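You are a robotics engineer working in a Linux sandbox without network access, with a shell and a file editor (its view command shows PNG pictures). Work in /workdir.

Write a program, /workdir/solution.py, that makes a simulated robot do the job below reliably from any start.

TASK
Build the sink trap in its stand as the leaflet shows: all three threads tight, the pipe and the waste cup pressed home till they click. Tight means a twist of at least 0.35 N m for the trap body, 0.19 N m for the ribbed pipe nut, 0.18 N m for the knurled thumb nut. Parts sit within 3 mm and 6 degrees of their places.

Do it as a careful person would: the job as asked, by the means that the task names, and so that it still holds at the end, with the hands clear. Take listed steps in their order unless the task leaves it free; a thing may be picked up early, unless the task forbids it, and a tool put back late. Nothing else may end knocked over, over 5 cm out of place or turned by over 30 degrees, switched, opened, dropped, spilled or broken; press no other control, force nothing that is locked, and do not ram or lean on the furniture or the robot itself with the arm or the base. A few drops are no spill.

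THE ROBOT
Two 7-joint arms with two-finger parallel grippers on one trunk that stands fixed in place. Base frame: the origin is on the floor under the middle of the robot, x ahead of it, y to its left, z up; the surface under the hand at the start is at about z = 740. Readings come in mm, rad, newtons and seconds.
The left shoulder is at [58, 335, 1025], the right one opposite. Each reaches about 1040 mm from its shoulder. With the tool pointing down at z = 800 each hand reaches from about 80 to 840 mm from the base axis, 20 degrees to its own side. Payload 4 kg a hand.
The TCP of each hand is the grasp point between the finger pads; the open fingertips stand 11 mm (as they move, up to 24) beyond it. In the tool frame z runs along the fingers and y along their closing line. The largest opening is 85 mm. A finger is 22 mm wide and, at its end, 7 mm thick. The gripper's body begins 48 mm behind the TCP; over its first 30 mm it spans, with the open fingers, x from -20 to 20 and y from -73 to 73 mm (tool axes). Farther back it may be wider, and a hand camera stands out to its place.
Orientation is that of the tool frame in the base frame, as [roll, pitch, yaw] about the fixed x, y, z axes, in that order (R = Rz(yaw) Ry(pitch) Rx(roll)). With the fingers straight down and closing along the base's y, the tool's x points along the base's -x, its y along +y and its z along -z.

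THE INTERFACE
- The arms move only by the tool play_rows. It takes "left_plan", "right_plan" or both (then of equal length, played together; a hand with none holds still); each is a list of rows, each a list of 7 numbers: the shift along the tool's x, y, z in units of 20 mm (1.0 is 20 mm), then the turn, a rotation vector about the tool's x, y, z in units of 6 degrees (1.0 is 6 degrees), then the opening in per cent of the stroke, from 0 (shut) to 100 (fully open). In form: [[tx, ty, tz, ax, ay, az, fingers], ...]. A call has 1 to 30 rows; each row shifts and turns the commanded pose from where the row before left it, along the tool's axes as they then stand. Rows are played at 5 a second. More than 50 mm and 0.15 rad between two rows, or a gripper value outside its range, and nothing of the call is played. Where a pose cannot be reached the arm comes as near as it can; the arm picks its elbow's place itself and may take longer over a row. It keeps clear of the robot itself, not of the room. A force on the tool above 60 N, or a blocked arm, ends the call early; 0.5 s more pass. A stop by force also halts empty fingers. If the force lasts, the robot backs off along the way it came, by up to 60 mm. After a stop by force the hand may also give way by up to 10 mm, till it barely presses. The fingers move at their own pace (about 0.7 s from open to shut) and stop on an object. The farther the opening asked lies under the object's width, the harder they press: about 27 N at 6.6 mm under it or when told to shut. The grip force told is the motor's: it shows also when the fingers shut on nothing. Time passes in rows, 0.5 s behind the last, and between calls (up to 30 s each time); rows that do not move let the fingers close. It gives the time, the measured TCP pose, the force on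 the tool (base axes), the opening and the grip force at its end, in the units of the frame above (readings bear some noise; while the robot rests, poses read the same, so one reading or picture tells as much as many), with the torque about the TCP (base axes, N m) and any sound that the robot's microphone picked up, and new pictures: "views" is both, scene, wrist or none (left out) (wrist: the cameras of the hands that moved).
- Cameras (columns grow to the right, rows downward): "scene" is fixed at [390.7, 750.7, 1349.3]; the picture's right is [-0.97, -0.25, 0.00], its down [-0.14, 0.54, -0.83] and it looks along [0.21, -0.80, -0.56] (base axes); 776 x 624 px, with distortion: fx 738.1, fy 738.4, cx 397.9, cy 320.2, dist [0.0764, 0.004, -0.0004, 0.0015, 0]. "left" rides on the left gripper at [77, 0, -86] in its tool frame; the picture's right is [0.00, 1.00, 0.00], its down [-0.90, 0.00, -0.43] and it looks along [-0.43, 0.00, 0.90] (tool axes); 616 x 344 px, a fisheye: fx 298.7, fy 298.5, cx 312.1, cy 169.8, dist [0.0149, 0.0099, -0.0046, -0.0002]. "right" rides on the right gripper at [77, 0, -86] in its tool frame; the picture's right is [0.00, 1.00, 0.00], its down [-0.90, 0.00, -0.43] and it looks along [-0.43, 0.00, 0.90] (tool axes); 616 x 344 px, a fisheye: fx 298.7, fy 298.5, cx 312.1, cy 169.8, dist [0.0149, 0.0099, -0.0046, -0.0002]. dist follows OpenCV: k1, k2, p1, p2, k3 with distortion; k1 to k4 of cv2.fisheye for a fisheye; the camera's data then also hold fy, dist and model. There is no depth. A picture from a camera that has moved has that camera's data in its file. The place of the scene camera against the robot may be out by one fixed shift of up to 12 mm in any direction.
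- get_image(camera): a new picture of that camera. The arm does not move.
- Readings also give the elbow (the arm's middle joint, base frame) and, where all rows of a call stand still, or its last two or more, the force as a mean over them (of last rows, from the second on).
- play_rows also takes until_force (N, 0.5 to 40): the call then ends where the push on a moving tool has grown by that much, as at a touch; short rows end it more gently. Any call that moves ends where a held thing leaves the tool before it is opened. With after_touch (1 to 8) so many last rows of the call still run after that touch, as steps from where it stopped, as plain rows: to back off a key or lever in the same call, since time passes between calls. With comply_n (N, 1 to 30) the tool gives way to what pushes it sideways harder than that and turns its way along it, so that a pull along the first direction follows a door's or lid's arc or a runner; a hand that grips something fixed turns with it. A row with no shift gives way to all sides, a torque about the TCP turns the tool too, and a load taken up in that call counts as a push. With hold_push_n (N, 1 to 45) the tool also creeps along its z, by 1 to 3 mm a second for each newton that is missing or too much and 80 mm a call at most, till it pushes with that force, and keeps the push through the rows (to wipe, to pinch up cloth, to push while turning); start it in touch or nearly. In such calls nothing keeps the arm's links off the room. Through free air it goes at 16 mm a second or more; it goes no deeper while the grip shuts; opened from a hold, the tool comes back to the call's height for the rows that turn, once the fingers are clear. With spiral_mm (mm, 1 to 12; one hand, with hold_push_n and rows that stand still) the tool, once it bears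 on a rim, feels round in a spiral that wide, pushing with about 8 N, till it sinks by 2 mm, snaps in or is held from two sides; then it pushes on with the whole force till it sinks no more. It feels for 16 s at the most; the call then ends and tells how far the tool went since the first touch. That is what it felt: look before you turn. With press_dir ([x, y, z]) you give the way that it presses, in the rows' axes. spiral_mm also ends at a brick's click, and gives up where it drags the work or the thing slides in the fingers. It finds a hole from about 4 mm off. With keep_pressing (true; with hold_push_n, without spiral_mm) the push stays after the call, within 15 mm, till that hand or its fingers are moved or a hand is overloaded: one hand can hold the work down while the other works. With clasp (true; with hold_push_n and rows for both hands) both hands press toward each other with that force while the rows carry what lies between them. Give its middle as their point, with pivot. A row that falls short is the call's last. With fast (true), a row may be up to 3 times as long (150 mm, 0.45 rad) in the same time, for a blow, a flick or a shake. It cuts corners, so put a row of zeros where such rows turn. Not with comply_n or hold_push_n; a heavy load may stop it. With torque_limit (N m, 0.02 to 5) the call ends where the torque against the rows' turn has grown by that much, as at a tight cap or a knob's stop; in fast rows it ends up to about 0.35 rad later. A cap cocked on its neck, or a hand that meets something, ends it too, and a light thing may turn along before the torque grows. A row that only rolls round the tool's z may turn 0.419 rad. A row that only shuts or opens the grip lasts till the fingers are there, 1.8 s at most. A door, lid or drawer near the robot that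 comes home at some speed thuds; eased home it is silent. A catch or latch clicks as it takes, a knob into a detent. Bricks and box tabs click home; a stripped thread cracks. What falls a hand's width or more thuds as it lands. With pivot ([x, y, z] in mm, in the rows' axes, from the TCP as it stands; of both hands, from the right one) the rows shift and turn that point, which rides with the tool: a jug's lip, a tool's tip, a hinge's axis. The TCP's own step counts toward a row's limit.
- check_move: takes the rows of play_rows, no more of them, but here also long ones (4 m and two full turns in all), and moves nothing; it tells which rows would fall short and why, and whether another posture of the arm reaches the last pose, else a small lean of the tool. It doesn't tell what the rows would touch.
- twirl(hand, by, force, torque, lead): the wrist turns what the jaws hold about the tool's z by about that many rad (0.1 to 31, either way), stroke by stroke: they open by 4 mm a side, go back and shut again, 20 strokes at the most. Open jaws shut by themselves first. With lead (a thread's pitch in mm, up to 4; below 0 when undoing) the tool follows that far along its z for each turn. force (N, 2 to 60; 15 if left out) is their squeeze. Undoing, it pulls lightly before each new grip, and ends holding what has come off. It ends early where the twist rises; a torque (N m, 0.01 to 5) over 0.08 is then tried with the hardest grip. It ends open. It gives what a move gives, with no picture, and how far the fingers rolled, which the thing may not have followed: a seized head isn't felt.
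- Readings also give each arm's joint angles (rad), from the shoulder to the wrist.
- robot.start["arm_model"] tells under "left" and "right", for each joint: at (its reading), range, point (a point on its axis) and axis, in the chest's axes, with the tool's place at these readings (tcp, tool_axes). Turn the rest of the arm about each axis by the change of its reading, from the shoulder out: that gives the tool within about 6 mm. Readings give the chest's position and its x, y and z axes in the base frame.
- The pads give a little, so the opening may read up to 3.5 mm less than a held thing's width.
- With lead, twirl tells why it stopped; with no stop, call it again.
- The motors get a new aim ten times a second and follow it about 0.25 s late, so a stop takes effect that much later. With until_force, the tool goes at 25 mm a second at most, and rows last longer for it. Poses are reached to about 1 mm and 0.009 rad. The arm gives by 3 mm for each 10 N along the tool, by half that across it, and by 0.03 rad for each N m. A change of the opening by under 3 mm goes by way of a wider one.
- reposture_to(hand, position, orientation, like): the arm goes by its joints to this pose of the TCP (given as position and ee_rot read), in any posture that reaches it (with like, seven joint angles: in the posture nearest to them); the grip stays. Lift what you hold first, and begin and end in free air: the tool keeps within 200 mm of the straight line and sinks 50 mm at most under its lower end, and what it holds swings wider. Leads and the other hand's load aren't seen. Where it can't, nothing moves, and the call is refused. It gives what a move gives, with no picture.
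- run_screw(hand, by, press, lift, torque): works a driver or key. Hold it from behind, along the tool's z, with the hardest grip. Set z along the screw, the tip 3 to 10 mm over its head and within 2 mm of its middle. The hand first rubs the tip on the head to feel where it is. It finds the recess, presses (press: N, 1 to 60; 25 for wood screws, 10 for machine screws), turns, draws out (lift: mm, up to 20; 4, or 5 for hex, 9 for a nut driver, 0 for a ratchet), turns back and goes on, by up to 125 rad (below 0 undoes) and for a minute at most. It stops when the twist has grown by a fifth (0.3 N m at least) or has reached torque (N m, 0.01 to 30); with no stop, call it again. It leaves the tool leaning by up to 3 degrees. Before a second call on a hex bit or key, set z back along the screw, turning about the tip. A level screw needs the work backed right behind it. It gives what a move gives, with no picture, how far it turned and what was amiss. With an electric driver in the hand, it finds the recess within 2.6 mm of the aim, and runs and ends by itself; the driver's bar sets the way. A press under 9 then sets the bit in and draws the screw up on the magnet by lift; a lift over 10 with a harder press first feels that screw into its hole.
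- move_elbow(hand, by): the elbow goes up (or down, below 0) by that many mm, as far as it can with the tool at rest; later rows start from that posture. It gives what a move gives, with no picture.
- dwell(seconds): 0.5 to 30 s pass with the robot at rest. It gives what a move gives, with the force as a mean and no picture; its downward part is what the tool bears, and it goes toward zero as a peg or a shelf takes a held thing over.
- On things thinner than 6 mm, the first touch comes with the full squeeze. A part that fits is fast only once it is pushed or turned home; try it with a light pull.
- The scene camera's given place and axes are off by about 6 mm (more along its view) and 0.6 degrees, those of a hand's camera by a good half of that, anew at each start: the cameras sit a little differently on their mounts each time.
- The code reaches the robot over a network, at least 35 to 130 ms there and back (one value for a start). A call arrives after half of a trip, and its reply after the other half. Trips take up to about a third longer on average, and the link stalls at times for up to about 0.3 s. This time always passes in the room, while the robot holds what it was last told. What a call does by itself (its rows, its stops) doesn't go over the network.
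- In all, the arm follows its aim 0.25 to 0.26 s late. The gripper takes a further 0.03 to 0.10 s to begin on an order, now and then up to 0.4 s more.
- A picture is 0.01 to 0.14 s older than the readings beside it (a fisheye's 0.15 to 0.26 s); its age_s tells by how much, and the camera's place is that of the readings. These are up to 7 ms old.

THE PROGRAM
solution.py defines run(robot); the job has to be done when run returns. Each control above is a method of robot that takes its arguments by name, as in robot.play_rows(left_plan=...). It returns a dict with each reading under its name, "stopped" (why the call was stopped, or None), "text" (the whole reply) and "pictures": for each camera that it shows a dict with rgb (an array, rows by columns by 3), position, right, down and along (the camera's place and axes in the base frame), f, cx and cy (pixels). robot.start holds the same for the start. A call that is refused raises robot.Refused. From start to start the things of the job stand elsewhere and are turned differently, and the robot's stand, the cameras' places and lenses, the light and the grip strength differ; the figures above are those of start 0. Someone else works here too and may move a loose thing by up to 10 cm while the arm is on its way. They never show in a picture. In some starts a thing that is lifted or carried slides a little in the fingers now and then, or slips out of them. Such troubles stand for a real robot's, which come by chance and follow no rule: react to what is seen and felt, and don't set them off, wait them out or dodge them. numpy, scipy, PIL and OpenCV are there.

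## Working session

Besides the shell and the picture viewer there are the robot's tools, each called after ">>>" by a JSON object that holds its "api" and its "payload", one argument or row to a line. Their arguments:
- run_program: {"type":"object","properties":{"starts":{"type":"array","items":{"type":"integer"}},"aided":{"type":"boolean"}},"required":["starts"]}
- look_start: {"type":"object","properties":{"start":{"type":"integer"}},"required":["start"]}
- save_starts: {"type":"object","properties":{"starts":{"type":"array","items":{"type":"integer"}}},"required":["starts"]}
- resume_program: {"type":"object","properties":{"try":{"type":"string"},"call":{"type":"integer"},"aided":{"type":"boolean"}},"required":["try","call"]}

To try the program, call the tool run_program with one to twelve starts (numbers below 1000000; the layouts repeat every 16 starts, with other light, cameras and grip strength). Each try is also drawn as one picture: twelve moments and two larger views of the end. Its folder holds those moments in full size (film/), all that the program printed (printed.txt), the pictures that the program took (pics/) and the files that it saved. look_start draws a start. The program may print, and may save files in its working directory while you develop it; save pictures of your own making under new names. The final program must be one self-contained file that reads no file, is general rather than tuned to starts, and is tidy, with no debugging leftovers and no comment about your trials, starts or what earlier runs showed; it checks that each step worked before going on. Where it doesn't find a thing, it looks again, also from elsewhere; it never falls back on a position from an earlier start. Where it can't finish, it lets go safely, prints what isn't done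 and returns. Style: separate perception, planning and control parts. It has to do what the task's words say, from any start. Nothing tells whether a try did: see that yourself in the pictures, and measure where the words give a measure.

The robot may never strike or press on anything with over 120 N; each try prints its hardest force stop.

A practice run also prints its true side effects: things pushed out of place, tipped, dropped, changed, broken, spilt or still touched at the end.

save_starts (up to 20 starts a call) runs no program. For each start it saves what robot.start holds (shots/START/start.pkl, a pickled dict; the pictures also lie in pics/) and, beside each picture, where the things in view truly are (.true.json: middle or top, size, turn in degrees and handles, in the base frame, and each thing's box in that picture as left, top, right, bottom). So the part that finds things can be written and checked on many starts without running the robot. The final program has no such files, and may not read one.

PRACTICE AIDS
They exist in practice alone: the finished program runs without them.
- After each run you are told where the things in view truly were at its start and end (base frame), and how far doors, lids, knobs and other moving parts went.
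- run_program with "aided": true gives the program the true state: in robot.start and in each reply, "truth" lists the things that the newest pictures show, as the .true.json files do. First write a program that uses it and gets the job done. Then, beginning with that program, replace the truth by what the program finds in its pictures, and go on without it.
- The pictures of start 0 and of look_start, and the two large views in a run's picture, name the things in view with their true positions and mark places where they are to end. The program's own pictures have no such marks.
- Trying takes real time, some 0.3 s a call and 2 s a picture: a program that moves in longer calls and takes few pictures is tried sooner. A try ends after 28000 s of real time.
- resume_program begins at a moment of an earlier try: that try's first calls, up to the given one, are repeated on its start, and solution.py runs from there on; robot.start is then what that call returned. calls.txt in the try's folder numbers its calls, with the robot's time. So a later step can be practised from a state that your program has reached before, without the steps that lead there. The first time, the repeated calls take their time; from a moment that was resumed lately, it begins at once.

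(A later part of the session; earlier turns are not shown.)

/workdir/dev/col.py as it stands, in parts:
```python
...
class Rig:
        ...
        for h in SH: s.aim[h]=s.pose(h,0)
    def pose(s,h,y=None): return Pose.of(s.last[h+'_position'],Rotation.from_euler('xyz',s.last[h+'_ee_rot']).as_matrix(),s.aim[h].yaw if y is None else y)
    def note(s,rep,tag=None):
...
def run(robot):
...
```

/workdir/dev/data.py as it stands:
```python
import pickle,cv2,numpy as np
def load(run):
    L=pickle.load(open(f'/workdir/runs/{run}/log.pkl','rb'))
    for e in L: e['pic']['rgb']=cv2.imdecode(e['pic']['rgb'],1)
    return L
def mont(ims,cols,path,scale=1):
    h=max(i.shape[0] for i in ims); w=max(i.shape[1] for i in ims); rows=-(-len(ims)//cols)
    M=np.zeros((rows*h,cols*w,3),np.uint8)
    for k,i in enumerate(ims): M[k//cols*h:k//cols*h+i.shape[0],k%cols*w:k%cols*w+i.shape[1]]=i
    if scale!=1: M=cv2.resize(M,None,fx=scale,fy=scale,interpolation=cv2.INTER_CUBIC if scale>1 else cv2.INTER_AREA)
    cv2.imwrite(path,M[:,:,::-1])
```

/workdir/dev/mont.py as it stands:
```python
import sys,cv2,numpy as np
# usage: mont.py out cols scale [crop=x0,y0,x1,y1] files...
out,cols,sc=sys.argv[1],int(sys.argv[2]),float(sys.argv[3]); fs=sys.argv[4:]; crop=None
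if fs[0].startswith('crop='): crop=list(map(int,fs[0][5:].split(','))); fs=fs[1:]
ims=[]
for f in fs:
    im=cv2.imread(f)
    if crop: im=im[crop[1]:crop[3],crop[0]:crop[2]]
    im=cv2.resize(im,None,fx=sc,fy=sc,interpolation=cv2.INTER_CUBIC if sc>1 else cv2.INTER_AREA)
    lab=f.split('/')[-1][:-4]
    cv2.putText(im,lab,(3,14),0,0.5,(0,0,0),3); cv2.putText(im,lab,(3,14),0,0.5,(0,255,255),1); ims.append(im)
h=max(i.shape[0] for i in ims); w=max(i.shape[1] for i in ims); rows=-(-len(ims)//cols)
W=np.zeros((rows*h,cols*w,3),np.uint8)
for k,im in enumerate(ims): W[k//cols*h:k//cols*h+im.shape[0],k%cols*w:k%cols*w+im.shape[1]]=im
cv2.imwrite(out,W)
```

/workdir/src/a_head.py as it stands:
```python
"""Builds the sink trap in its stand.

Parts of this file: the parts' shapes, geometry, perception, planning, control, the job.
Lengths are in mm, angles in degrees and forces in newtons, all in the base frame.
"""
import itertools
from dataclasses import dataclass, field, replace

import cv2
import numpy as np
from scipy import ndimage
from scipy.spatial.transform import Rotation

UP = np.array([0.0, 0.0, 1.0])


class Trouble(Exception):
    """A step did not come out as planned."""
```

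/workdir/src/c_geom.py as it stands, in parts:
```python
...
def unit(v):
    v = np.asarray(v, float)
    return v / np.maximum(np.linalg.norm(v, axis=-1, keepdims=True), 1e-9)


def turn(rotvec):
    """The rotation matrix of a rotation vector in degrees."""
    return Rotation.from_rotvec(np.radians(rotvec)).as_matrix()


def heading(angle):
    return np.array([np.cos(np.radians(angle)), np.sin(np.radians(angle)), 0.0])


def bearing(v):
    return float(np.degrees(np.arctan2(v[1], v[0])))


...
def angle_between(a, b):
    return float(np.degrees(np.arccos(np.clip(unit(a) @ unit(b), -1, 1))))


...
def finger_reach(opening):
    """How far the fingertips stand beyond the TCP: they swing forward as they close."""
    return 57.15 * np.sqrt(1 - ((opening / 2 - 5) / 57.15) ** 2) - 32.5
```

View /workdir/w/a.png

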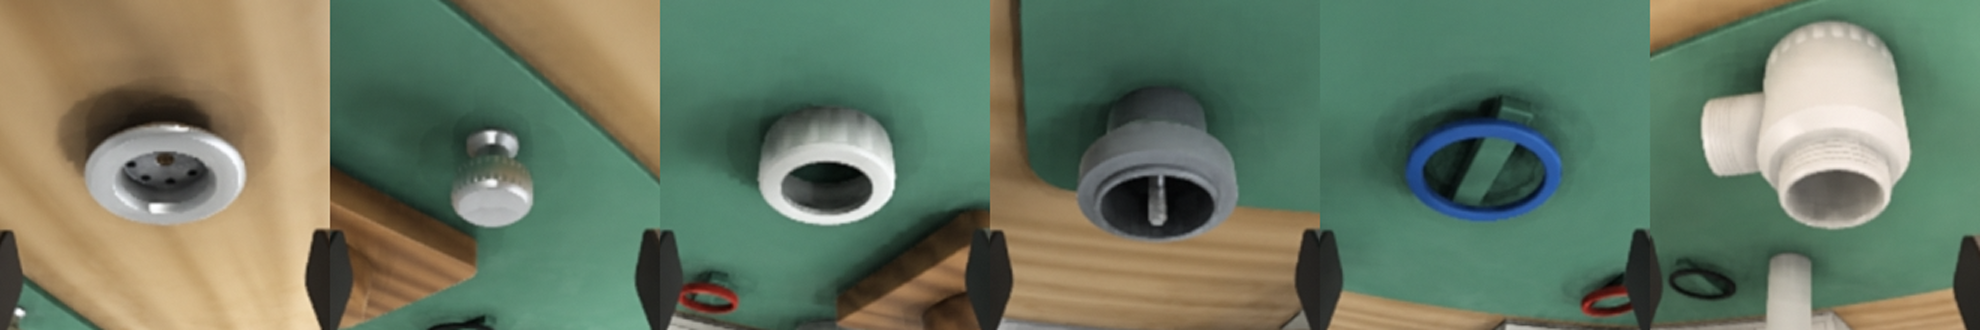

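```bash
cd /workdir; for d in runs/0{08,09,10,11,12,13,14,15,16,17,18,19,20,21,22,23,24,25,26,27,28,29,30}*; do echo $d $(ls $d/pics 2>/dev/null| grep png | grep -v ^000); done; python dev/mont.py w/a.png 6 1.0 crop=150,24,470,344 $(ls runs/0{17,18,19,20,21,22,23,24,25,26,27,28,29,30}*/pics/*right.png | grep -v /000_ | head -30)
```

```text
runs/008_start5 016_left.png 037_left.png 059_left.png 080_left.png 100_right.png 120_right.png 138_right.png 155_right.png 174_right.png 192_right.png
runs/009_start15 009_left.png 017_left.png 031_left.png 039_left.png 052_right.png 060_right.png 074_right.png 082_right.png 095_right.png 103_right.png 115_right.png 123_right.png
runs/010_start11 054_scene.png 064_left.png 068_left.png 070_left.png 073_left.png 092_right.png 098_right.png 100_scene.png 105_left.png 108_scene.png 109_right.png
runs/011_start11 054_scene.png 064_left.png 068_left.png 070_left.png 074_left.png 091_right.png 096_right.png 099_scene.png 106_left.png 109_scene.png 110_right.png
runs/012_start11 069_left.png 070_scene.png 075_left.png 077_left.png 097_left.png 102_left.png 109_left.png 110_scene.png
runs/013_start11 112_scene.png 160_left.png
runs/014_start11 162_left.png 177_left.png
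runs/015_start11
runs/016_start11 205_right.png 218_left.png 242_right.png 243_scene.png
runs/017_start11 244_scene.png 246_right.png 253_right.png 263_right.png 268_right.png 269_left.png 272_right.png 273_left.png 275_right.png
runs/018_start11 247_right.png 257_right.png 260_right.png 267_right.png 271_right.png 272_left.png
runs/019_start11 273_left.png 285_right.png 292_right.png 293_left.png 295_right.png 296_left.png
runs/020_start11 298_left.png 305_right.png 315_right.png 319_right.png 323_left.png
runs/021_start11 365_left.png
runs/022_start11
runs/023_start11 458_left.png
runs/024_start11 245_scene.png
runs/025_start11 371_right.png 373_right.png 375_right.png
runs/026_start11 376_right.png 381_right.png 389_right.png 393_right.png 411_right.png 419_right.png 421_right.png
runs/027_start11 412_right.png 422_right.png 428_right.png 431_right.png 434_right.png 437_right.png 444_right.png 449_right.png 452_right.png 455_right.png
runs/028_start11 438_right.png 453_right.png 467_right.png 470_right.png 478_right.png 485_right.png 487_right.png
runs/029_start11 471_right.png 476_left.png 482_left.png 497_left.png 499_left.png 522_left.png 550_left.png
runs/030_start11 552_left.png 596_left.pngls: cannot access 'runs/021*/pics/*right.png': No such file or directory
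ls: cannot access 'runs/022*/pics/*right.png': No such file or directory
ls: cannot access 'runs/023*/pics/*right.png': No such file or directory
ls: cannot access 'runs/024*/pics/*right.png': No such file or directory
ls: cannot access 'runs/030*/pics/*right.png': No such file or directory
```

View /workdir/w/a.png

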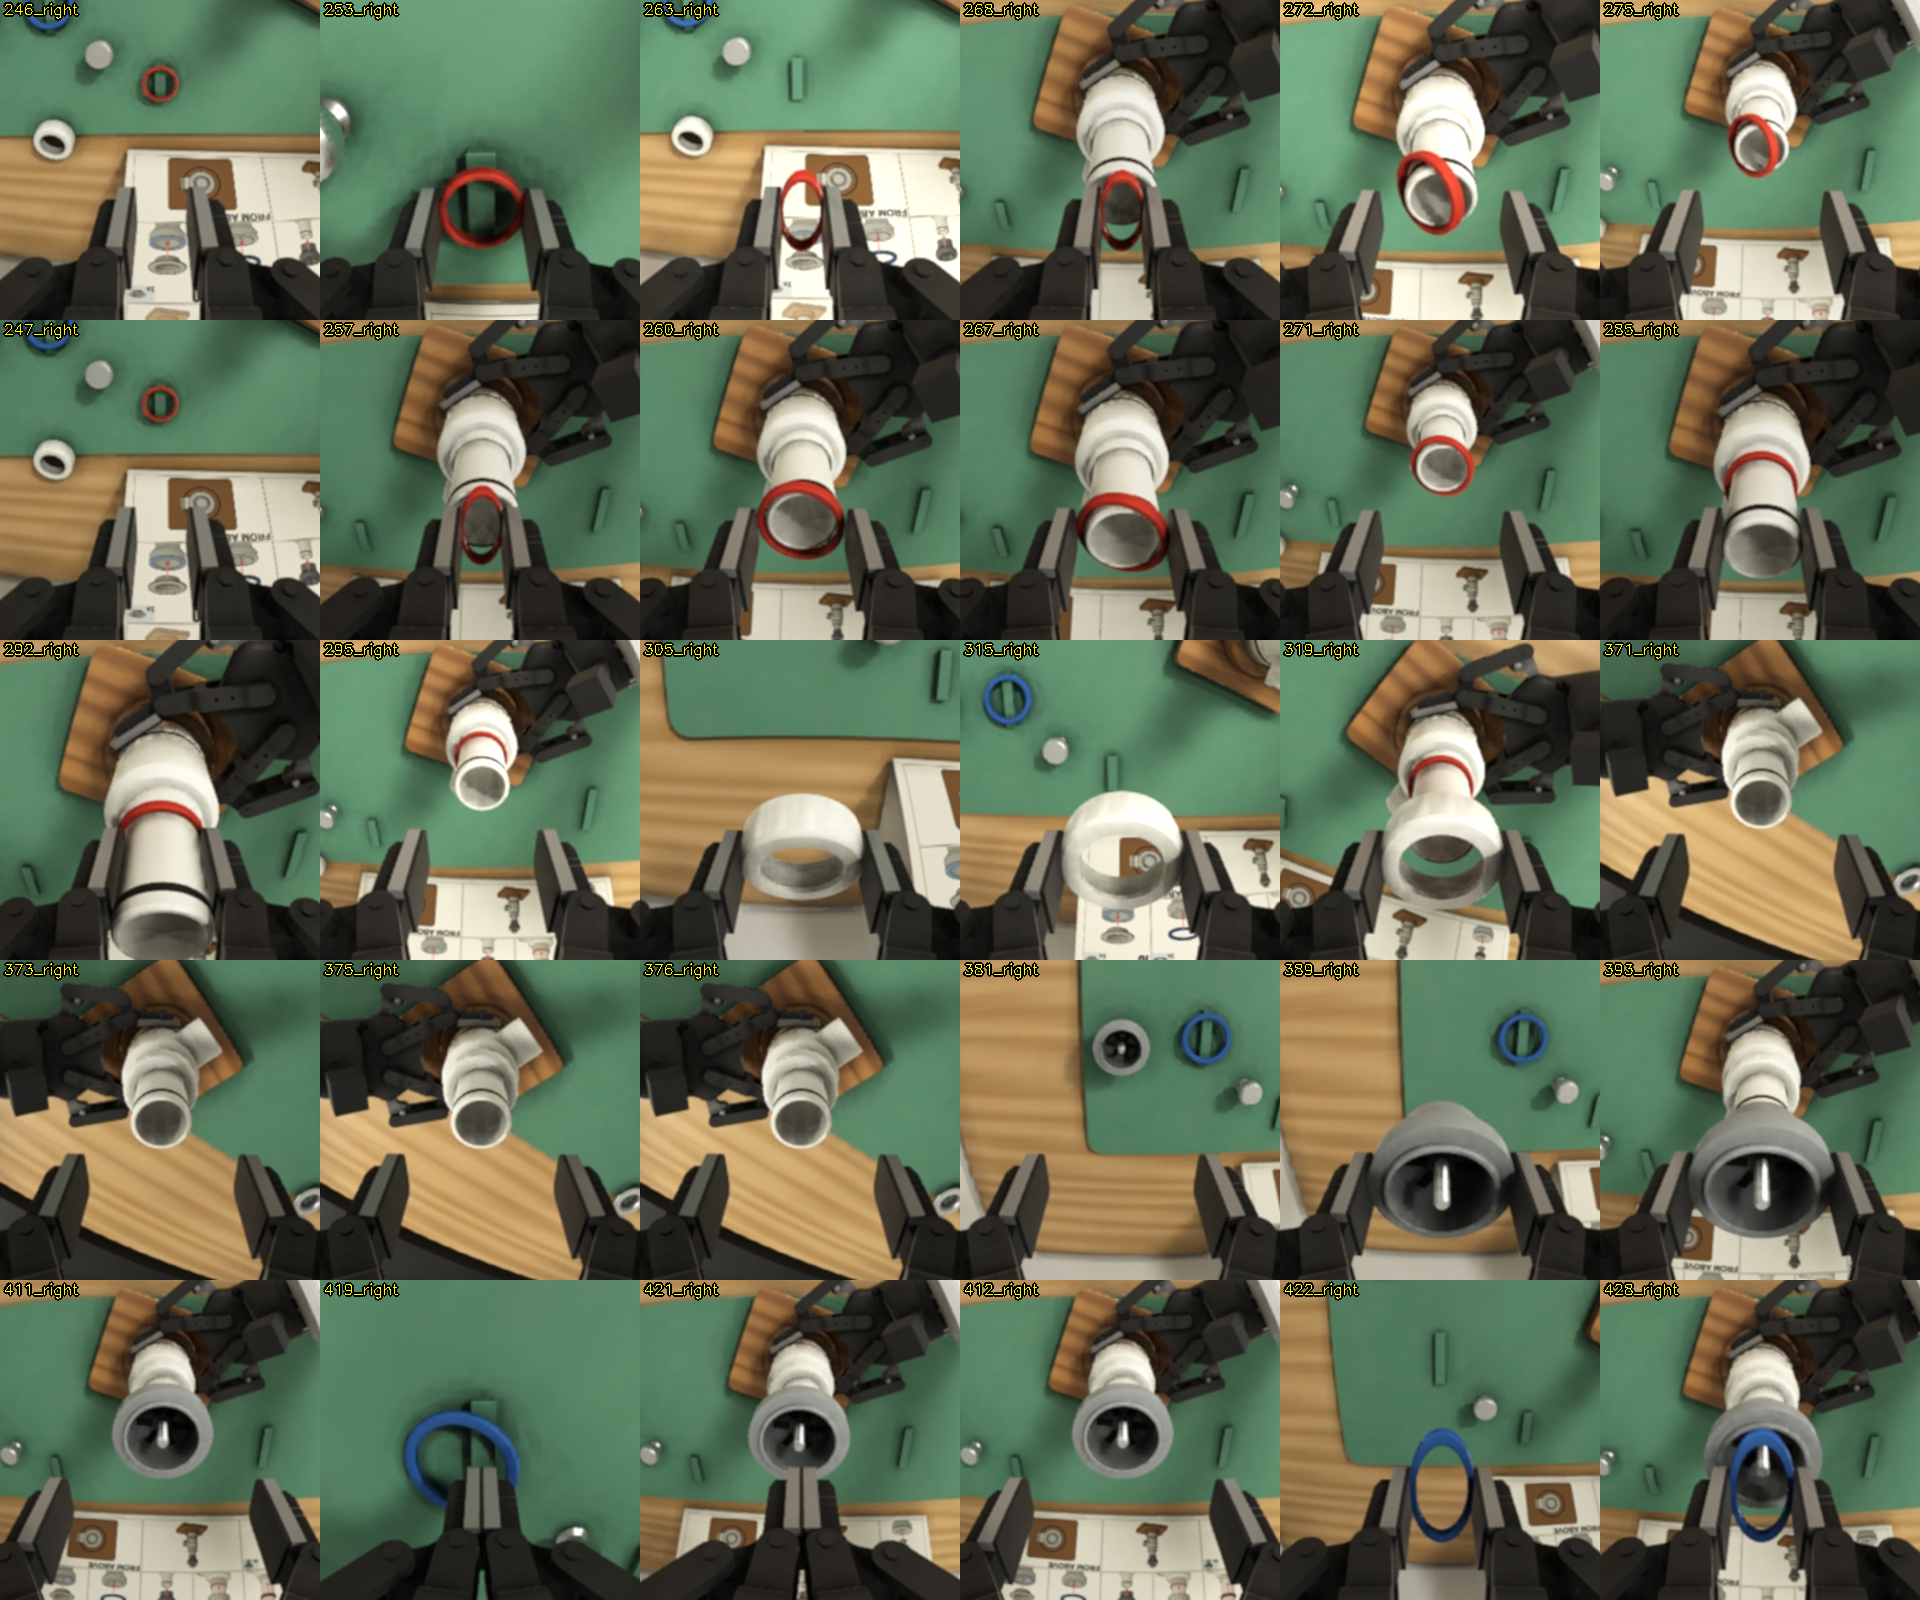

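```bash
cd /workdir; python dev/mont.py w/a.png 6 1.0 crop=150,0,470,344 runs/008_start5/pics/0[1-9]*.png runs/008_start5/pics/1*.png runs/011_start11/pics/0{64,68,70,74}_left.png runs/011_start11/pics/106_left.png runs/012_start11/pics/{069,075,077,097,102,109}_left.png runs/013_start11/pics/160_left.png runs/014_start11/pics/177_left.png runs/016_start11/pics/218_left.png runs/019_start11/pics/296_left.png runs/029_start11/pics/{476,482,497,550}_left.png runs/030_start11/pics/596_left.png
```

```text
(no output)
```

View /workdir/w/a.png

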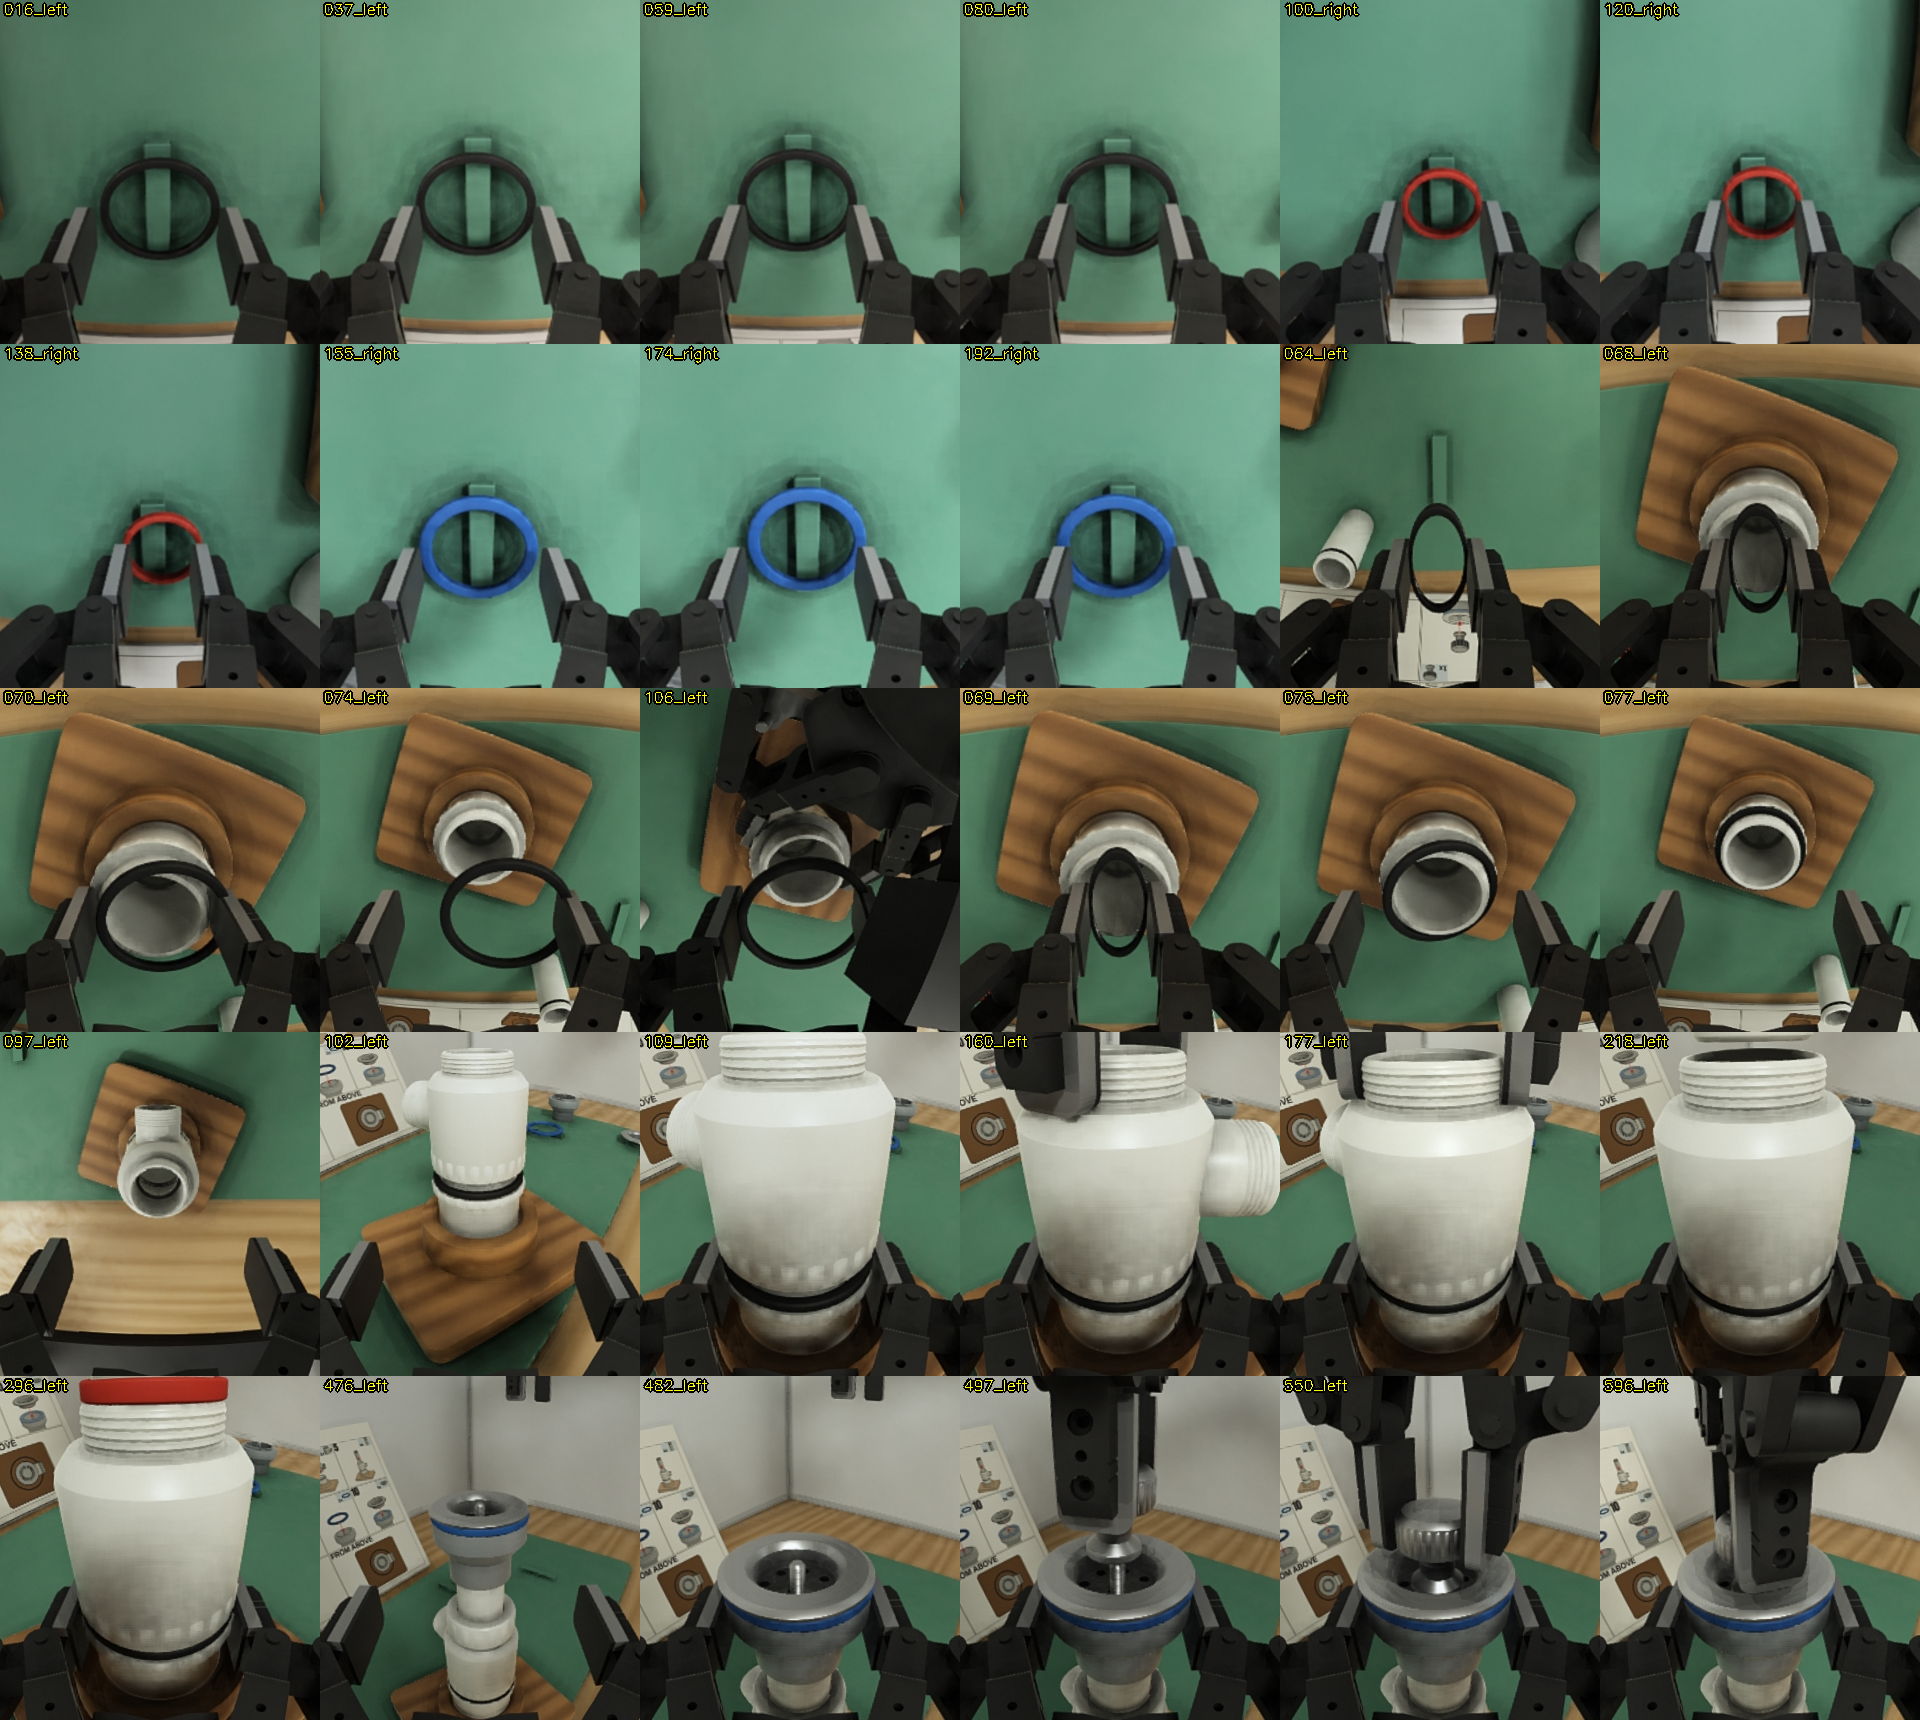

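```bash
cd /workdir; cat >> src/c_geom.py <<'E'

@dataclass(frozen=True)
class Place:
    """Where a thing is: the middle of its foot and its axes, z being the leaflet's up."""
    p: np.ndarray
    R: np.ndarray = field(default_factory=lambda: np.eye(3))

    @property
    def axis(self):
        return self.R[:, 2]

    @property
    def tilt(self):
        return angle_between(self.axis, UP)

    @property
    def yaw(self):
        return bearing(self.R[:, 0])

    def at(self, height):
        return self.p + self.axis * height

    def moved(self, shift):
        return Place(self.p + shift, self.R)

    def turned(self, R, about):
        return Place(about + R @ (self.p - about), R @ self.R)


def from_frame(frame, points):
    return np.asarray(points, float) @ frame.R.T + frame.p


def into_frame(frame, points):
    return (np.asarray(points, float) - frame.p) @ frame.R


def carried_by(frame, place):
    return Place(from_frame(frame, place.p), frame.R @ place.R)


def relative_to(frame, place):
    return Place(into_frame(frame, place.p), frame.R.T @ place.R)


class Lathe:
    """A solid of revolution. Its profile, (radius, height), runs up the outside and down the inside."""
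    GRAIN, BORDER = 0.25, 12.0

    def __init__(self, profile, frame=None, marks=()):
        self.profile = np.array(profile, float)
        self.frame = frame or Place(np.zeros(3))
        self.marks = np.array(marks, float).reshape(-1, 2)
        self.high = self.profile.max(0) + self.BORDER
        self.low = np.array([0.0, self.profile[:, 1].min() - self.BORDER])
        solid = np.zeros(np.rint((self.high - self.low) / self.GRAIN).astype(int)[::-1] + 1, np.uint8)
        cv2.fillPoly(solid, [np.rint((self.profile - self.low) / self.GRAIN * 16).astype(np.int32)], 1, shift=4)
        outside, inside = (ndimage.distance_transform_edt(solid == v) for v in (0, 1))
        self.field = (outside - np.maximum(inside - 1, 0)) * self.GRAIN

    def distance(self, points):
        q = into_frame(self.frame, points)
        flat = np.stack([np.hypot(q[..., 0], q[..., 1]), q[..., 2]], -1)
        near = np.clip(flat, self.low, self.high)
        cell = np.rint((near - self.low) / self.GRAIN).astype(int)
        return self.field[cell[..., 1], cell[..., 0]] + np.linalg.norm(flat - near, axis=-1)

    def edges(self, eye, spacing):
        """Points and tangents of the rims and of the outline, as seen from `eye`."""
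        eye = into_frame(self.frame, eye)
        points, tangents = [], []
        for r, h in np.vstack([self.profile, self.marks]):
            if r > 1:
                a = np.linspace(0, 360, int(2 * np.pi * r / spacing) + 1, endpoint=False)
                points.append(heading(a) * r + UP * h)
                tangents.append(heading(a + 90))
        for a, b in zip(self.profile, self.profile[1:]):
            out, up = unit([b[1] - a[1], a[0] - b[0]])
            cosine = (out * a[0] + up * (a[1] - eye[2])) / max(out * np.hypot(*eye[:2]), 1e-6)
            count = int(np.linalg.norm(b - a) / spacing)
            if out > 0.1 and abs(cosine) < 0.98 and count:
                for side in (-1, 1):
                    way = np.array([heading(bearing(eye) + side * np.degrees(np.arccos(cosine))), UP])
                    points.append((a + np.outer((np.arange(count) + 0.5) / count, b - a)) @ way)
                    tangents.append(np.tile(unit(b - a) @ way, (count, 1)))
        return from_frame(self.frame, np.vstack(points)), np.vstack(tangents) @ self.frame.R.T

    def hulls(self):
        """Convex sets of points whose pictures together cover the outline."""
        ring = heading(np.arange(0, 360, 15))
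        return [from_frame(self.frame, np.vstack([ring * a[0] + UP * a[1], ring * b[0] + UP * b[1]]))
                for a, b in zip(self.profile, self.profile[1:]) if b[1] > a[1]]


class Block:
    """A box between two corners."""

    def __init__(self, low, high):
        self.middle, self.half = np.add(low, high) / 2, np.abs(np.subtract(high, low)) / 2

    def distance(self, points):
        gap = np.abs(points - self.middle) - self.half
        return np.linalg.norm(np.maximum(gap, 0), axis=-1) + np.minimum(gap.max(-1), 0)

    def edges(self, eye, spacing):
        """Points and tangents of the level edges, short of the rounded corners."""
        points, tangents = [], []
        for k, side, top in itertools.product((0, 1), (-1, 1), (-1, 1)):
            along = np.eye(3)[k]
            steps = np.arange(12 - self.half[k], self.half[k] - 12, 1.5 * spacing)
            points.append(self.middle + self.half * (side * np.eye(3)[1 - k] + top * UP) + np.outer(steps, along))
            tangents.append(np.tile(along, (len(steps), 1)))
        return np.vstack(points), np.vstack(tangents)

    def skin(self, spacing):
        counts = np.ceil(2 * self.half / spacing).astype(int) + 1
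        grid = np.stack(np.meshgrid(*(np.linspace(-1, 1, n) for n in counts)), -1).reshape(-1, 3)
        return self.middle + self.half * grid[np.abs(grid).max(1) > 0.999]

    def hulls(self):
        return [self.skin(40)]
E
python - <<'E'
import re
s=open('/workdir/src/c_geom.py').read()
s=s.replace("""    return np.array([np.cos(np.radians(angle)), np.sin(np.radians(angle)), 0.0])""","""    a = np.radians(angle)
    return np.stack([np.cos(a), np.sin(a), np.zeros_like(a)], -1)""")
open('/workdir/src/c_geom.py','w').write(s)
E
cat > src/d_parts.py <<'E'


# ---------------------------------------------------------------- the parts and the hand

TABLE_Z, BOARD_Z, RIB_Z = 740.0, 747.0, 754.0


@dataclass(frozen=True, eq=False)
class Part:
    name: str
    colour: str
    pieces: tuple

    @property
    def height(self):
        return self.pieces[0].profile[:, 1].max()

    @property
    def radius(self):
        return self.pieces[0].profile[:, 0].max()

    def distance(self, place, points):
        local = into_frame(place, points)
        return np.min([piece.distance(local) for piece in self.pieces], 0)

    @cached_property
    def hulls(self):
        return [hull for piece in self.pieces for hull in piece.hulls()]

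    @cached_property
    def skin(self):
        return np.vstack(self.hulls)

    def middle(self, place):
        return place.at(self.height / 2)

    def lowest(self, place):
        return from_frame(place, self.skin)[:, 2].min()

    def highest(self, place):
        return from_frame(place, self.skin)[:, 2].max()


OUTLET = Place(np.array([0.0, 0.0, 31.0]), turn([0, 90, 0]))
STAND = Part("stand", "brown", (
    Lathe([(41, 20), (41, 40), (37, 44), (28, 44), (26.5, 42), (26.5, 20)]), Block((-75, -65, 0), (75, 65, 20))))
BOWL = Part("bowl", "white", (
    Lathe([(0, 0), (23, 0), (26, 3), (26, 40), (29.5, 44), (29.5, 50), (24.5, 50), (24.5, 62), (21.5, 62),
           (21.5, 3), (0, 3)]),))
BOWL_SEAL = Part("bowl seal", "black", (
    Lathe([(27, 0), (28.4, 0.6), (29, 2), (28.4, 3.4), (27, 4), (25.6, 3.4), (25, 2), (25.6, 0.6)]),))
BODY = Part("trap body", "white", (
    Lathe([(28.5, 0), (28.5, 52), (23, 57), (19.5, 57), (19.5, 68), (16, 68), (16, 43), (25, 43), (25, 0)]),
    Lathe([(16, 22), (16, 49.5), (13.5, 49.5), (13.5, 22)], OUTLET)))
PIPE = Part("inlet pipe", "white", (
    Lathe([(15, 0), (15, 78), (13, 78), (13, 0)], marks=[(15, 66), (15, 69)]),))
PIPE_SEAL = Part("pipe seal", "red", (Lathe([(19.5, 0), (19.5, 6), (16, 6), (16, 0)]),))
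PIPE_NUT = Part("pipe nut", "white", (
    Lathe([(24.5, 0), (24.5, 17), (22.5, 19.3), (16.5, 19.3), (16.5, 16), (20, 16), (20, 0)]),))
CUP = Part("waste cup", "grey", (
    Lathe([(19, 0), (19, 22), (28.5, 30), (28.5, 40), (22, 40), (22, 43), (20, 43), (20, 28), (15.5, 20), (15.5, 0)]),
    Lathe([(0, 25), (3, 25), (3, 48.5), (0, 48.5)])))
GASKET = Part("sink gasket", "blue", (Lathe([(29, 0), (29, 4.5), (23, 4.5), (23, 0)]),))
FLANGE = Part("waste flange", "grey", (
    Lathe([(0, 0), (18, 0), (19.5, 11), (29.5, 11), (29.5, 13), (27, 15), (19, 15), (17, 12), (16.5, 1.5), (0, 1.5)]),))
THUMB_NUT = Part("thumb nut", "grey", (
    Lathe([(0, 0), (10, 0), (10, 3), (6, 7), (6, 14), (14, 19), (14, 29), (12, 31), (0, 31)]),))


def finger_blocks(opening):
    """The moving parts of a hand, in the tool frame."""
    tip, inner = finger_reach(opening), opening / 2
    return [Block((-half, side * near, tip - back), (half, side * far, tip - front))
            for side in (-1, 1)
            for half, near, far, front, back in [(11, inner, inner + 8, 0, 18), (11, inner, inner + 14, 18, 40),
                                                 (14, inner - 1, inner + 26, 40, 56),
                                                 (20, inner / 2 + 2, inner / 2 + 50, 56, 85)]]


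HAND_BLOCKS = [Block((-38, -38, -230), (38, 38, -75)), Block((-52, -15, -118), (-33, 15, -75)),
               Block((38, -17, -135), (99, 17, -76)), Block((35, -48, -160), (77, 48, -135)),
               Block((-20, -62, -95), (20, 62, -60))]
E
sed -i 's/^from dataclasses import dataclass, field, replace/from dataclasses import dataclass, field, replace\nfrom functools import cached_property/' src/a_head.py
cat > src/e_view.py <<'E'


# ---------------------------------------------------------------- perception: pictures

class Mount:
    """How a hand's camera really sits, against its given place: a shift and a turn in its own axes."""

    def __init__(self):
        self.error = np.zeros(6)


class View:
    """One picture of a hand's camera."""

    def __init__(self, picture, mount, tool, opening):
        self.rgb = np.asarray(picture["rgb"], np.float32)
        axes = np.array([picture["right"], picture["down"], picture["along"]], float).T
        self.given = Place(np.array(picture["position"], float), Rotation.from_matrix(axes).as_matrix())
        self.focal = np.array([picture["f"], picture.get("fy", picture["f"])], float)
        self.centre = np.array([picture["cx"], picture["cy"]], float)
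        self.dist = np.array(picture["dist"], float)
        self.mount, self.tool, self.opening = mount, tool, opening
        self.size = np.array(self.rgb.shape[1::-1])

    @property
    def camera(self):
        return carried_by(self.given, Place(self.mount.error[:3], turn(self.mount.error[3:])))

    def project(self, points):
        q = into_frame(self.camera, points)
        off = np.hypot(q[..., 0], q[..., 1]) + 1e-9
        angle = np.minimum(np.arctan2(off, q[..., 2]), 1.45)
        bent = angle * np.polyval([*self.dist[3::-1], 1], angle ** 2)
        return self.centre + self.focal * q[..., :2] * (bent / off)[..., None]

    def sample(self, image, pixels, smooth=True):
        """The image's values at these pixels, and zero outside it."""
        flat = np.asarray(pixels, np.float32).reshape(-1, 2)
        padded = np.pad(flat, ((0, -len(flat) % 512), (0, 0))).reshape(-1, 512, 2)
        values = cv2.remap(image, padded, None, cv2.INTER_CUBIC if smooth else cv2.INTER_NEAREST)
        return values.reshape(-1, *image.shape[2:])[:len(flat)].reshape(pixels.shape[:-1] + image.shape[2:])

    def paint(self, hulls, frame):
        """The pixels covered by convex sets of points given in a frame."""
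        mask = np.zeros(self.rgb.shape[:2], np.uint8)
        for hull in hulls:
            pixels = np.rint(self.project(from_frame(frame, hull)) * 8).astype(np.int32)
            cv2.fillConvexPoly(mask, cv2.convexHull(pixels), 1, shift=3)
        return mask

    @cached_property
    def usable(self):
        """1 where neither the hand's own fingers nor the lens's dark corners are in the way."""
        hidden = self.paint([block.skin(15) for block in finger_blocks(self.opening)], self.tool)
        rows, columns = np.indices(hidden.shape)
        hidden[np.hypot(columns - self.size[0] / 2, rows - self.size[1] / 2) > 0.53 * self.size[0]] = 1
        hidden[[0, -1]] = hidden[:, [0, -1]] = 1
        return 1 - cv2.dilate(hidden, np.ones((7, 7), np.uint8))


# ---------------------------------------------------------------- perception: fitting a shape to edges

def visible_edges(view, part, place, others=(), spacing=2.5):
    """The points of the part's edges that the view shows, their pixels and their normals there."""
    eye = view.camera.p
    found = [piece.edges(into_frame(place, eye), spacing) for piece in part.pieces]
    points = from_frame(place, np.vstack([p for p, _ in found]))
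    tangents = np.vstack([t for _, t in found]) @ place.R.T
    pixels = view.project(points)
    keep = view.sample(view.usable, pixels, smooth=False) > 0
    steps = np.geomspace(0.8, 110, 70)[:, None]
    for thing, where in [(part, place), *others]:
        sight = points[keep, None] + steps * unit(eye - points[keep])[:, None]
        keep[keep] = thing.distance(where, sight).min(1, initial=1) > -0.2
    points, pixels = points[keep], pixels[keep]
    along = unit(view.project(points + tangents[keep] * 0.1) - pixels)
    return points, pixels, along[:, ::-1] * [1, -1]


def edge_peaks(view, pixels, normals, reach):
    """Along each normal: the offsets (pixels) at which the picture has edges, and their strength, 0 to 1."""
    offsets = np.arange(-reach - 1.5, reach + 2, 0.5)
    line = pixels[:, None] + offsets[:, None] * normals[:, None]
    aside = normals[:, None, ::-1] * [1.2, -1.2]
    shades = np.sqrt(np.maximum(sum(view.sample(view.rgb, line + k * aside) for k in (-1, 0, 1)) / 3, 0) + 25)
    slope = np.linalg.norm(shades[:, 2:] - shades[:, :-2], axis=-1)
    before, here, after = slope[:, :-2], slope[:, 1:-1], slope[:, 2:]
    shift = np.clip((after - before) / np.maximum(4 * here - 2 * before - 2 * after, 1e-6), -0.5, 0.5)
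    strength = np.where((here > before) & (here >= after), here ** 2 / (here ** 2 + 0.5 ** 2), 0)
    return offsets[2:-2] + shift / 2, strength


def edge_rates(view, points, normals, about):
    """How far each edge point moves along its normal for a shift (mm) and a turn (degrees) about a point."""
    pull = np.stack([((view.project(points + d) - view.project(points - d)) * normals).sum(1) / 0.2
                     for d in np.eye(3) * 0.1], 1)
    return np.hstack([pull, np.radians(np.cross(points - about, pull))])


def agreement(offsets, strength, expected, width):
    return strength * np.exp(-0.5 * ((offsets - expected[..., None]) / width) ** 2)


def best_guess(offsets, strength, rates, spread, count=3000):
    """The one of many trial moves that puts most of the model's edges on edges of the picture."""
    reach = offsets.shape[1] / 4
    table = ndimage.maximum_filter1d(strength, 3, axis=1)
    table = np.pad(ndimage.gaussian_filter1d(table, 1.5, axis=1), ((0, 0), (1, 1))).astype(np.float32)
    chance, best = np.random.default_rng(0), np.zeros(len(spread))
    for scale in (1.0, 0.4):
        trials = np.vstack([best, best + chance.normal(size=(count, len(spread))) * spread * scale])
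        cells = np.clip((trials @ rates.T + reach) * 2 + 1, 0, table.shape[1] - 1).astype(int)
        best = trials[table[np.arange(len(table)), cells].sum(1).argmax()]
    return best


@dataclass
class Fit:
    place: Place
    edges: float
    count: int


def fit_edges(views, part, place, spread, others=(), mount=None, search=True):
    """Moves a part's model till its edges lie on those in the pictures.

    `spread` tells how far off the given place may be: mm along, then degrees about, x, y and z.
    With `mount`, the error of that camera mount is fitted too.
    """
    spread = np.array([*spread, *([3, 3, 3, 0.4, 0.4, 0.4] if mount else [])], float)
    moved = np.concatenate([np.zeros(6), mount.error if mount else []])
    for reach, widths in [(16 if search else 6, (2.0, 1.5)), (6, (1.5, 1.2, 1.0)), (3, (0.9, 0.8, 0.7))]:
        about, found = part.middle(place), []
        for view in views:
            points, pixels, normals = visible_edges(view, part, place, others)
            if len(points):
                rates = edge_rates(view, points, normals, about)
                if mount:
                    own = edge_rates(view, points, normals, view.camera.p).reshape(-1, 2, 3) @ view.camera.R
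                    rates = np.hstack([rates, -own.reshape(-1, 6)])
                found.append((*edge_peaks(view, pixels, normals, reach), rates))
        if not found:
            return Fit(place, 0.0, 0)
        offsets, strength, rates = (np.vstack(column) for column in zip(*found))
        step = best_guess(offsets, strength, rates, spread) if reach > 6 else np.zeros(len(spread))
        for width in np.repeat(widths, 2):
            weights = agreement(offsets, strength, rates @ step, width)
            total = weights.sum(1)
            aim = (weights * offsets).sum(1) / (total + 1e-9)
            weighted = rates.T * np.minimum(total, 1) * 0.3
            step = np.linalg.solve(weighted @ rates + np.diag(spread ** -2), weighted @ aim - moved / spread ** 2)
        place, moved = place.turned(turn(step[3:6]), about).moved(step[:3]), moved + step
        if mount:
            mount.error = moved[6:]
    return Fit(place, float(agreement(offsets, strength, rates @ step, 0.8).max(1).mean()), len(rates))
E
cat > dev/build.sh <<'E'
cd /workdir; cat src/[a-z]_*.py > lib.py
E
cat >> dev/data.py <<'E'
import sys,json; sys.path.insert(0,'/workdir')
from lib import *
np.set_printoptions(precision=2,suppress=True,linewidth=200)
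NAMES={'trap stand':STAND,'trap bowl':BOWL,'bowl seal':BOWL_SEAL,'trap body':BODY,'inlet pipe':PIPE,'pipe seal':PIPE_SEAL,'ribbed pipe nut':PIPE_NUT,'waste cup':CUP,'sink gasket':GASKET,'steel waste flange':FLANGE,'knurled thumb nut':THUMB_NUT}
def view(e,mounts):
    h=e['cam']; r=e['rep']
    return View(e['pic'],mounts[h],Place(np.array(r[h+'_position'],float),Rotation.from_euler('xyz',r[h+'_ee_rot']).as_matrix()),r[h+'_opening'])
def fview(png,mount,opening=85):
    d=json.load(open(png[:-4]+'.json')); d['rgb']=cv2.imread(png)[:,:,::-1]
    C=Rotation.from_matrix(np.array([d['right'],d['down'],d['along']]).T).as_matrix(); a=np.radians(25.4)
    R=C@np.array([[0,1,0],[-np.cos(a),0,-np.sin(a)],[-np.sin(a),0,np.cos(a)]])
    return View(d,mount,Place(np.array(d['position'])-R@[77,0,-86],R),opening)
def tplace(t):
    P=NAMES[t['name']]; c=np.array(t['centre'],float); R=turn(UP*t['yaw'])
    if P is BODY: c=c-heading(t['yaw'])*10.5
    return Place(c-UP*t['size'][2]/2,R)
def overlay(v,items,zoom=4,box=None,half=60):
    c=v.project(items[0][0].middle(items[0][1])) if box is None else np.array(box,float)
    o=np.rint(c).astype(int)-half
    im=cv2.warpAffine(v.rgb.astype(np.uint8),np.array([[zoom,0,-o[0]*zoom],[0,zoom,-o[1]*zoom]],float),(int(2*half*zoom),)*2,flags=cv2.INTER_CUBIC)
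    for i,(P,pl) in enumerate(items):
        _,px,_=visible_edges(v,P,pl,items[:i]+items[i+1:])
        for q in (px-o)*zoom: cv2.circle(im,tuple(np.rint(q*16).astype(int)),14,(255,0,255),-1,cv2.LINE_AA,4)
    return im
E
cat > w/t1.py <<'E'
import sys; sys.path.insert(0,'dev')
from data import *
import time
ims=[]
for run in('031_start0','031_start2','031_start3','031_start6'):
    L=load(run); M={'left':Mount(),'right':Mount()}
    for h,n in(('left','bowl seal'),('right','sink gasket')):
        E=[e for e in L if e['cam']==h and e['tag'] and e['tag'].startswith('cal')]
        V=[view(e,M) for e in E]; P=NAMES[n]; pl=tplace(E[-1]['truth'][n]); pl=Place(np.array([*pl.p[:2],754.]))
        t=time.time()
        f=fit_edges(V,P,pl.moved([2,-2,0]),[3,3,.3,.3,.3,.01],mount=M[h])
        f=fit_edges(V,P,f.place,[3,3,.3,.3,.3,.01],mount=M[h])
        print(run,h,M[h].error,f.place.p-pl.p,round(f.place.tilt,1),round(f.edges,2),f.count,round(time.time()-t,1))
        print('   ',[(fit_edges([v],P,f.place,[3,3,3,.1,.1,.01],search=False).place.p-f.place.p).round(1).tolist() for v in V])
        if run[-1]=='0': ims+=[overlay(v,[(P,f.place)],3) for v in V]
mont(ims,5,'w/a.png')
E
sh dev/build.sh; python w/t1.py
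```

```text
031_start0 left [ 0.39 -0.46  0.79 -0.63 -0.2  -0.21] [0.8  0.37 0.03] 0.1 0.57 1710 1.1
    [[0.5, 0.7, -0.6], [-0.3, -0.2, -0.8], [-0.2, 0.6, 0.1], [-0.2, 0.0, -1.0], [0.1, -0.3, -0.5]]
031_start0 right [ 1.82 -0.43 -2.34 -0.2   0.05  0.06] [ 1.29  0.46 -0.03] 0.0 0.73 996 0.5
    [[0.3, -0.6, -0.7], [0.2, -0.1, -1.3], [-0.3, 0.5, -0.5], [0.2, 0.2, -1.7], [-0.2, 0.3, -0.7]]
031_start2 left [ 1.   -2.23 -1.64 -0.38 -0.04  0.02] [ 1.1  -0.53 -0.01] 0.2 0.59 1707 1.0
    [[0.0, 0.4, -0.4], [-0.2, -0.1, -0.9], [-0.5, 0.7, -0.6], [-0.2, 0.1, -0.9], [0.2, -0.6, -1.3]]
031_start2 right [-0.94  3.25 -9.26 -0.36  0.02 -0.04] [ 1.59 -0.28 -0.19] 0.1 0.73 997 0.4
    [[0.1, -0.5, -1.5], [0.1, -0.2, -0.5], [-0.4, 0.1, -1.0], [0.3, 0.3, -1.0], [-0.3, 0.2, -0.1]]
031_start3 left [ 4.53  1.1   2.99 -0.39 -0.14 -0.01] [ 0.44 -0.61  0.06] 0.1 0.56 1714 0.7
    [[0.2, 0.2, 0.1], [-0.2, -0.2, -0.7], [-0.0, 0.5, 0.3], [-0.0, -0.0, -0.4], [-0.1, 0.0, 0.6]]
031_start3 right [-2.32 -1.33  6.11 -0.31 -0.41  0.36] [ 0.53 -0.5   0.13] 0.1 0.74 994 0.5
    [[0.1, -0.3, -0.5], [0.2, -0.0, -0.5], [-0.3, 0.2, -0.5], [0.3, 0.2, -1.4], [-0.2, 0.0, 0.0]]
031_start6 left [ 0.06  0.78 -3.46  0.04 -0.33 -0.07] [ 3.22 -0.21 -0.07] 0.1 0.66 1730 0.9
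    [[-0.2, 0.7, -1.0], [0.3, -0.3, -0.3], [0.3, -0.4, -0.1], [0.2, -0.5, 0.1], [0.3, 0.2, -0.0]]
031_start6 right [ 0.55 -0.69 -1.95 -0.13  0.21 -0.38] [-0.04  1.82 -0.02] 0.1 0.73 997 0.5
    [[0.2, -0.4, -0.6], [0.1, -0.2, -1.2], [-0.3, 0.3, -0.5], [0.2, 0.1, -1.2], [-0.2, 0.3, -0.6]]
```

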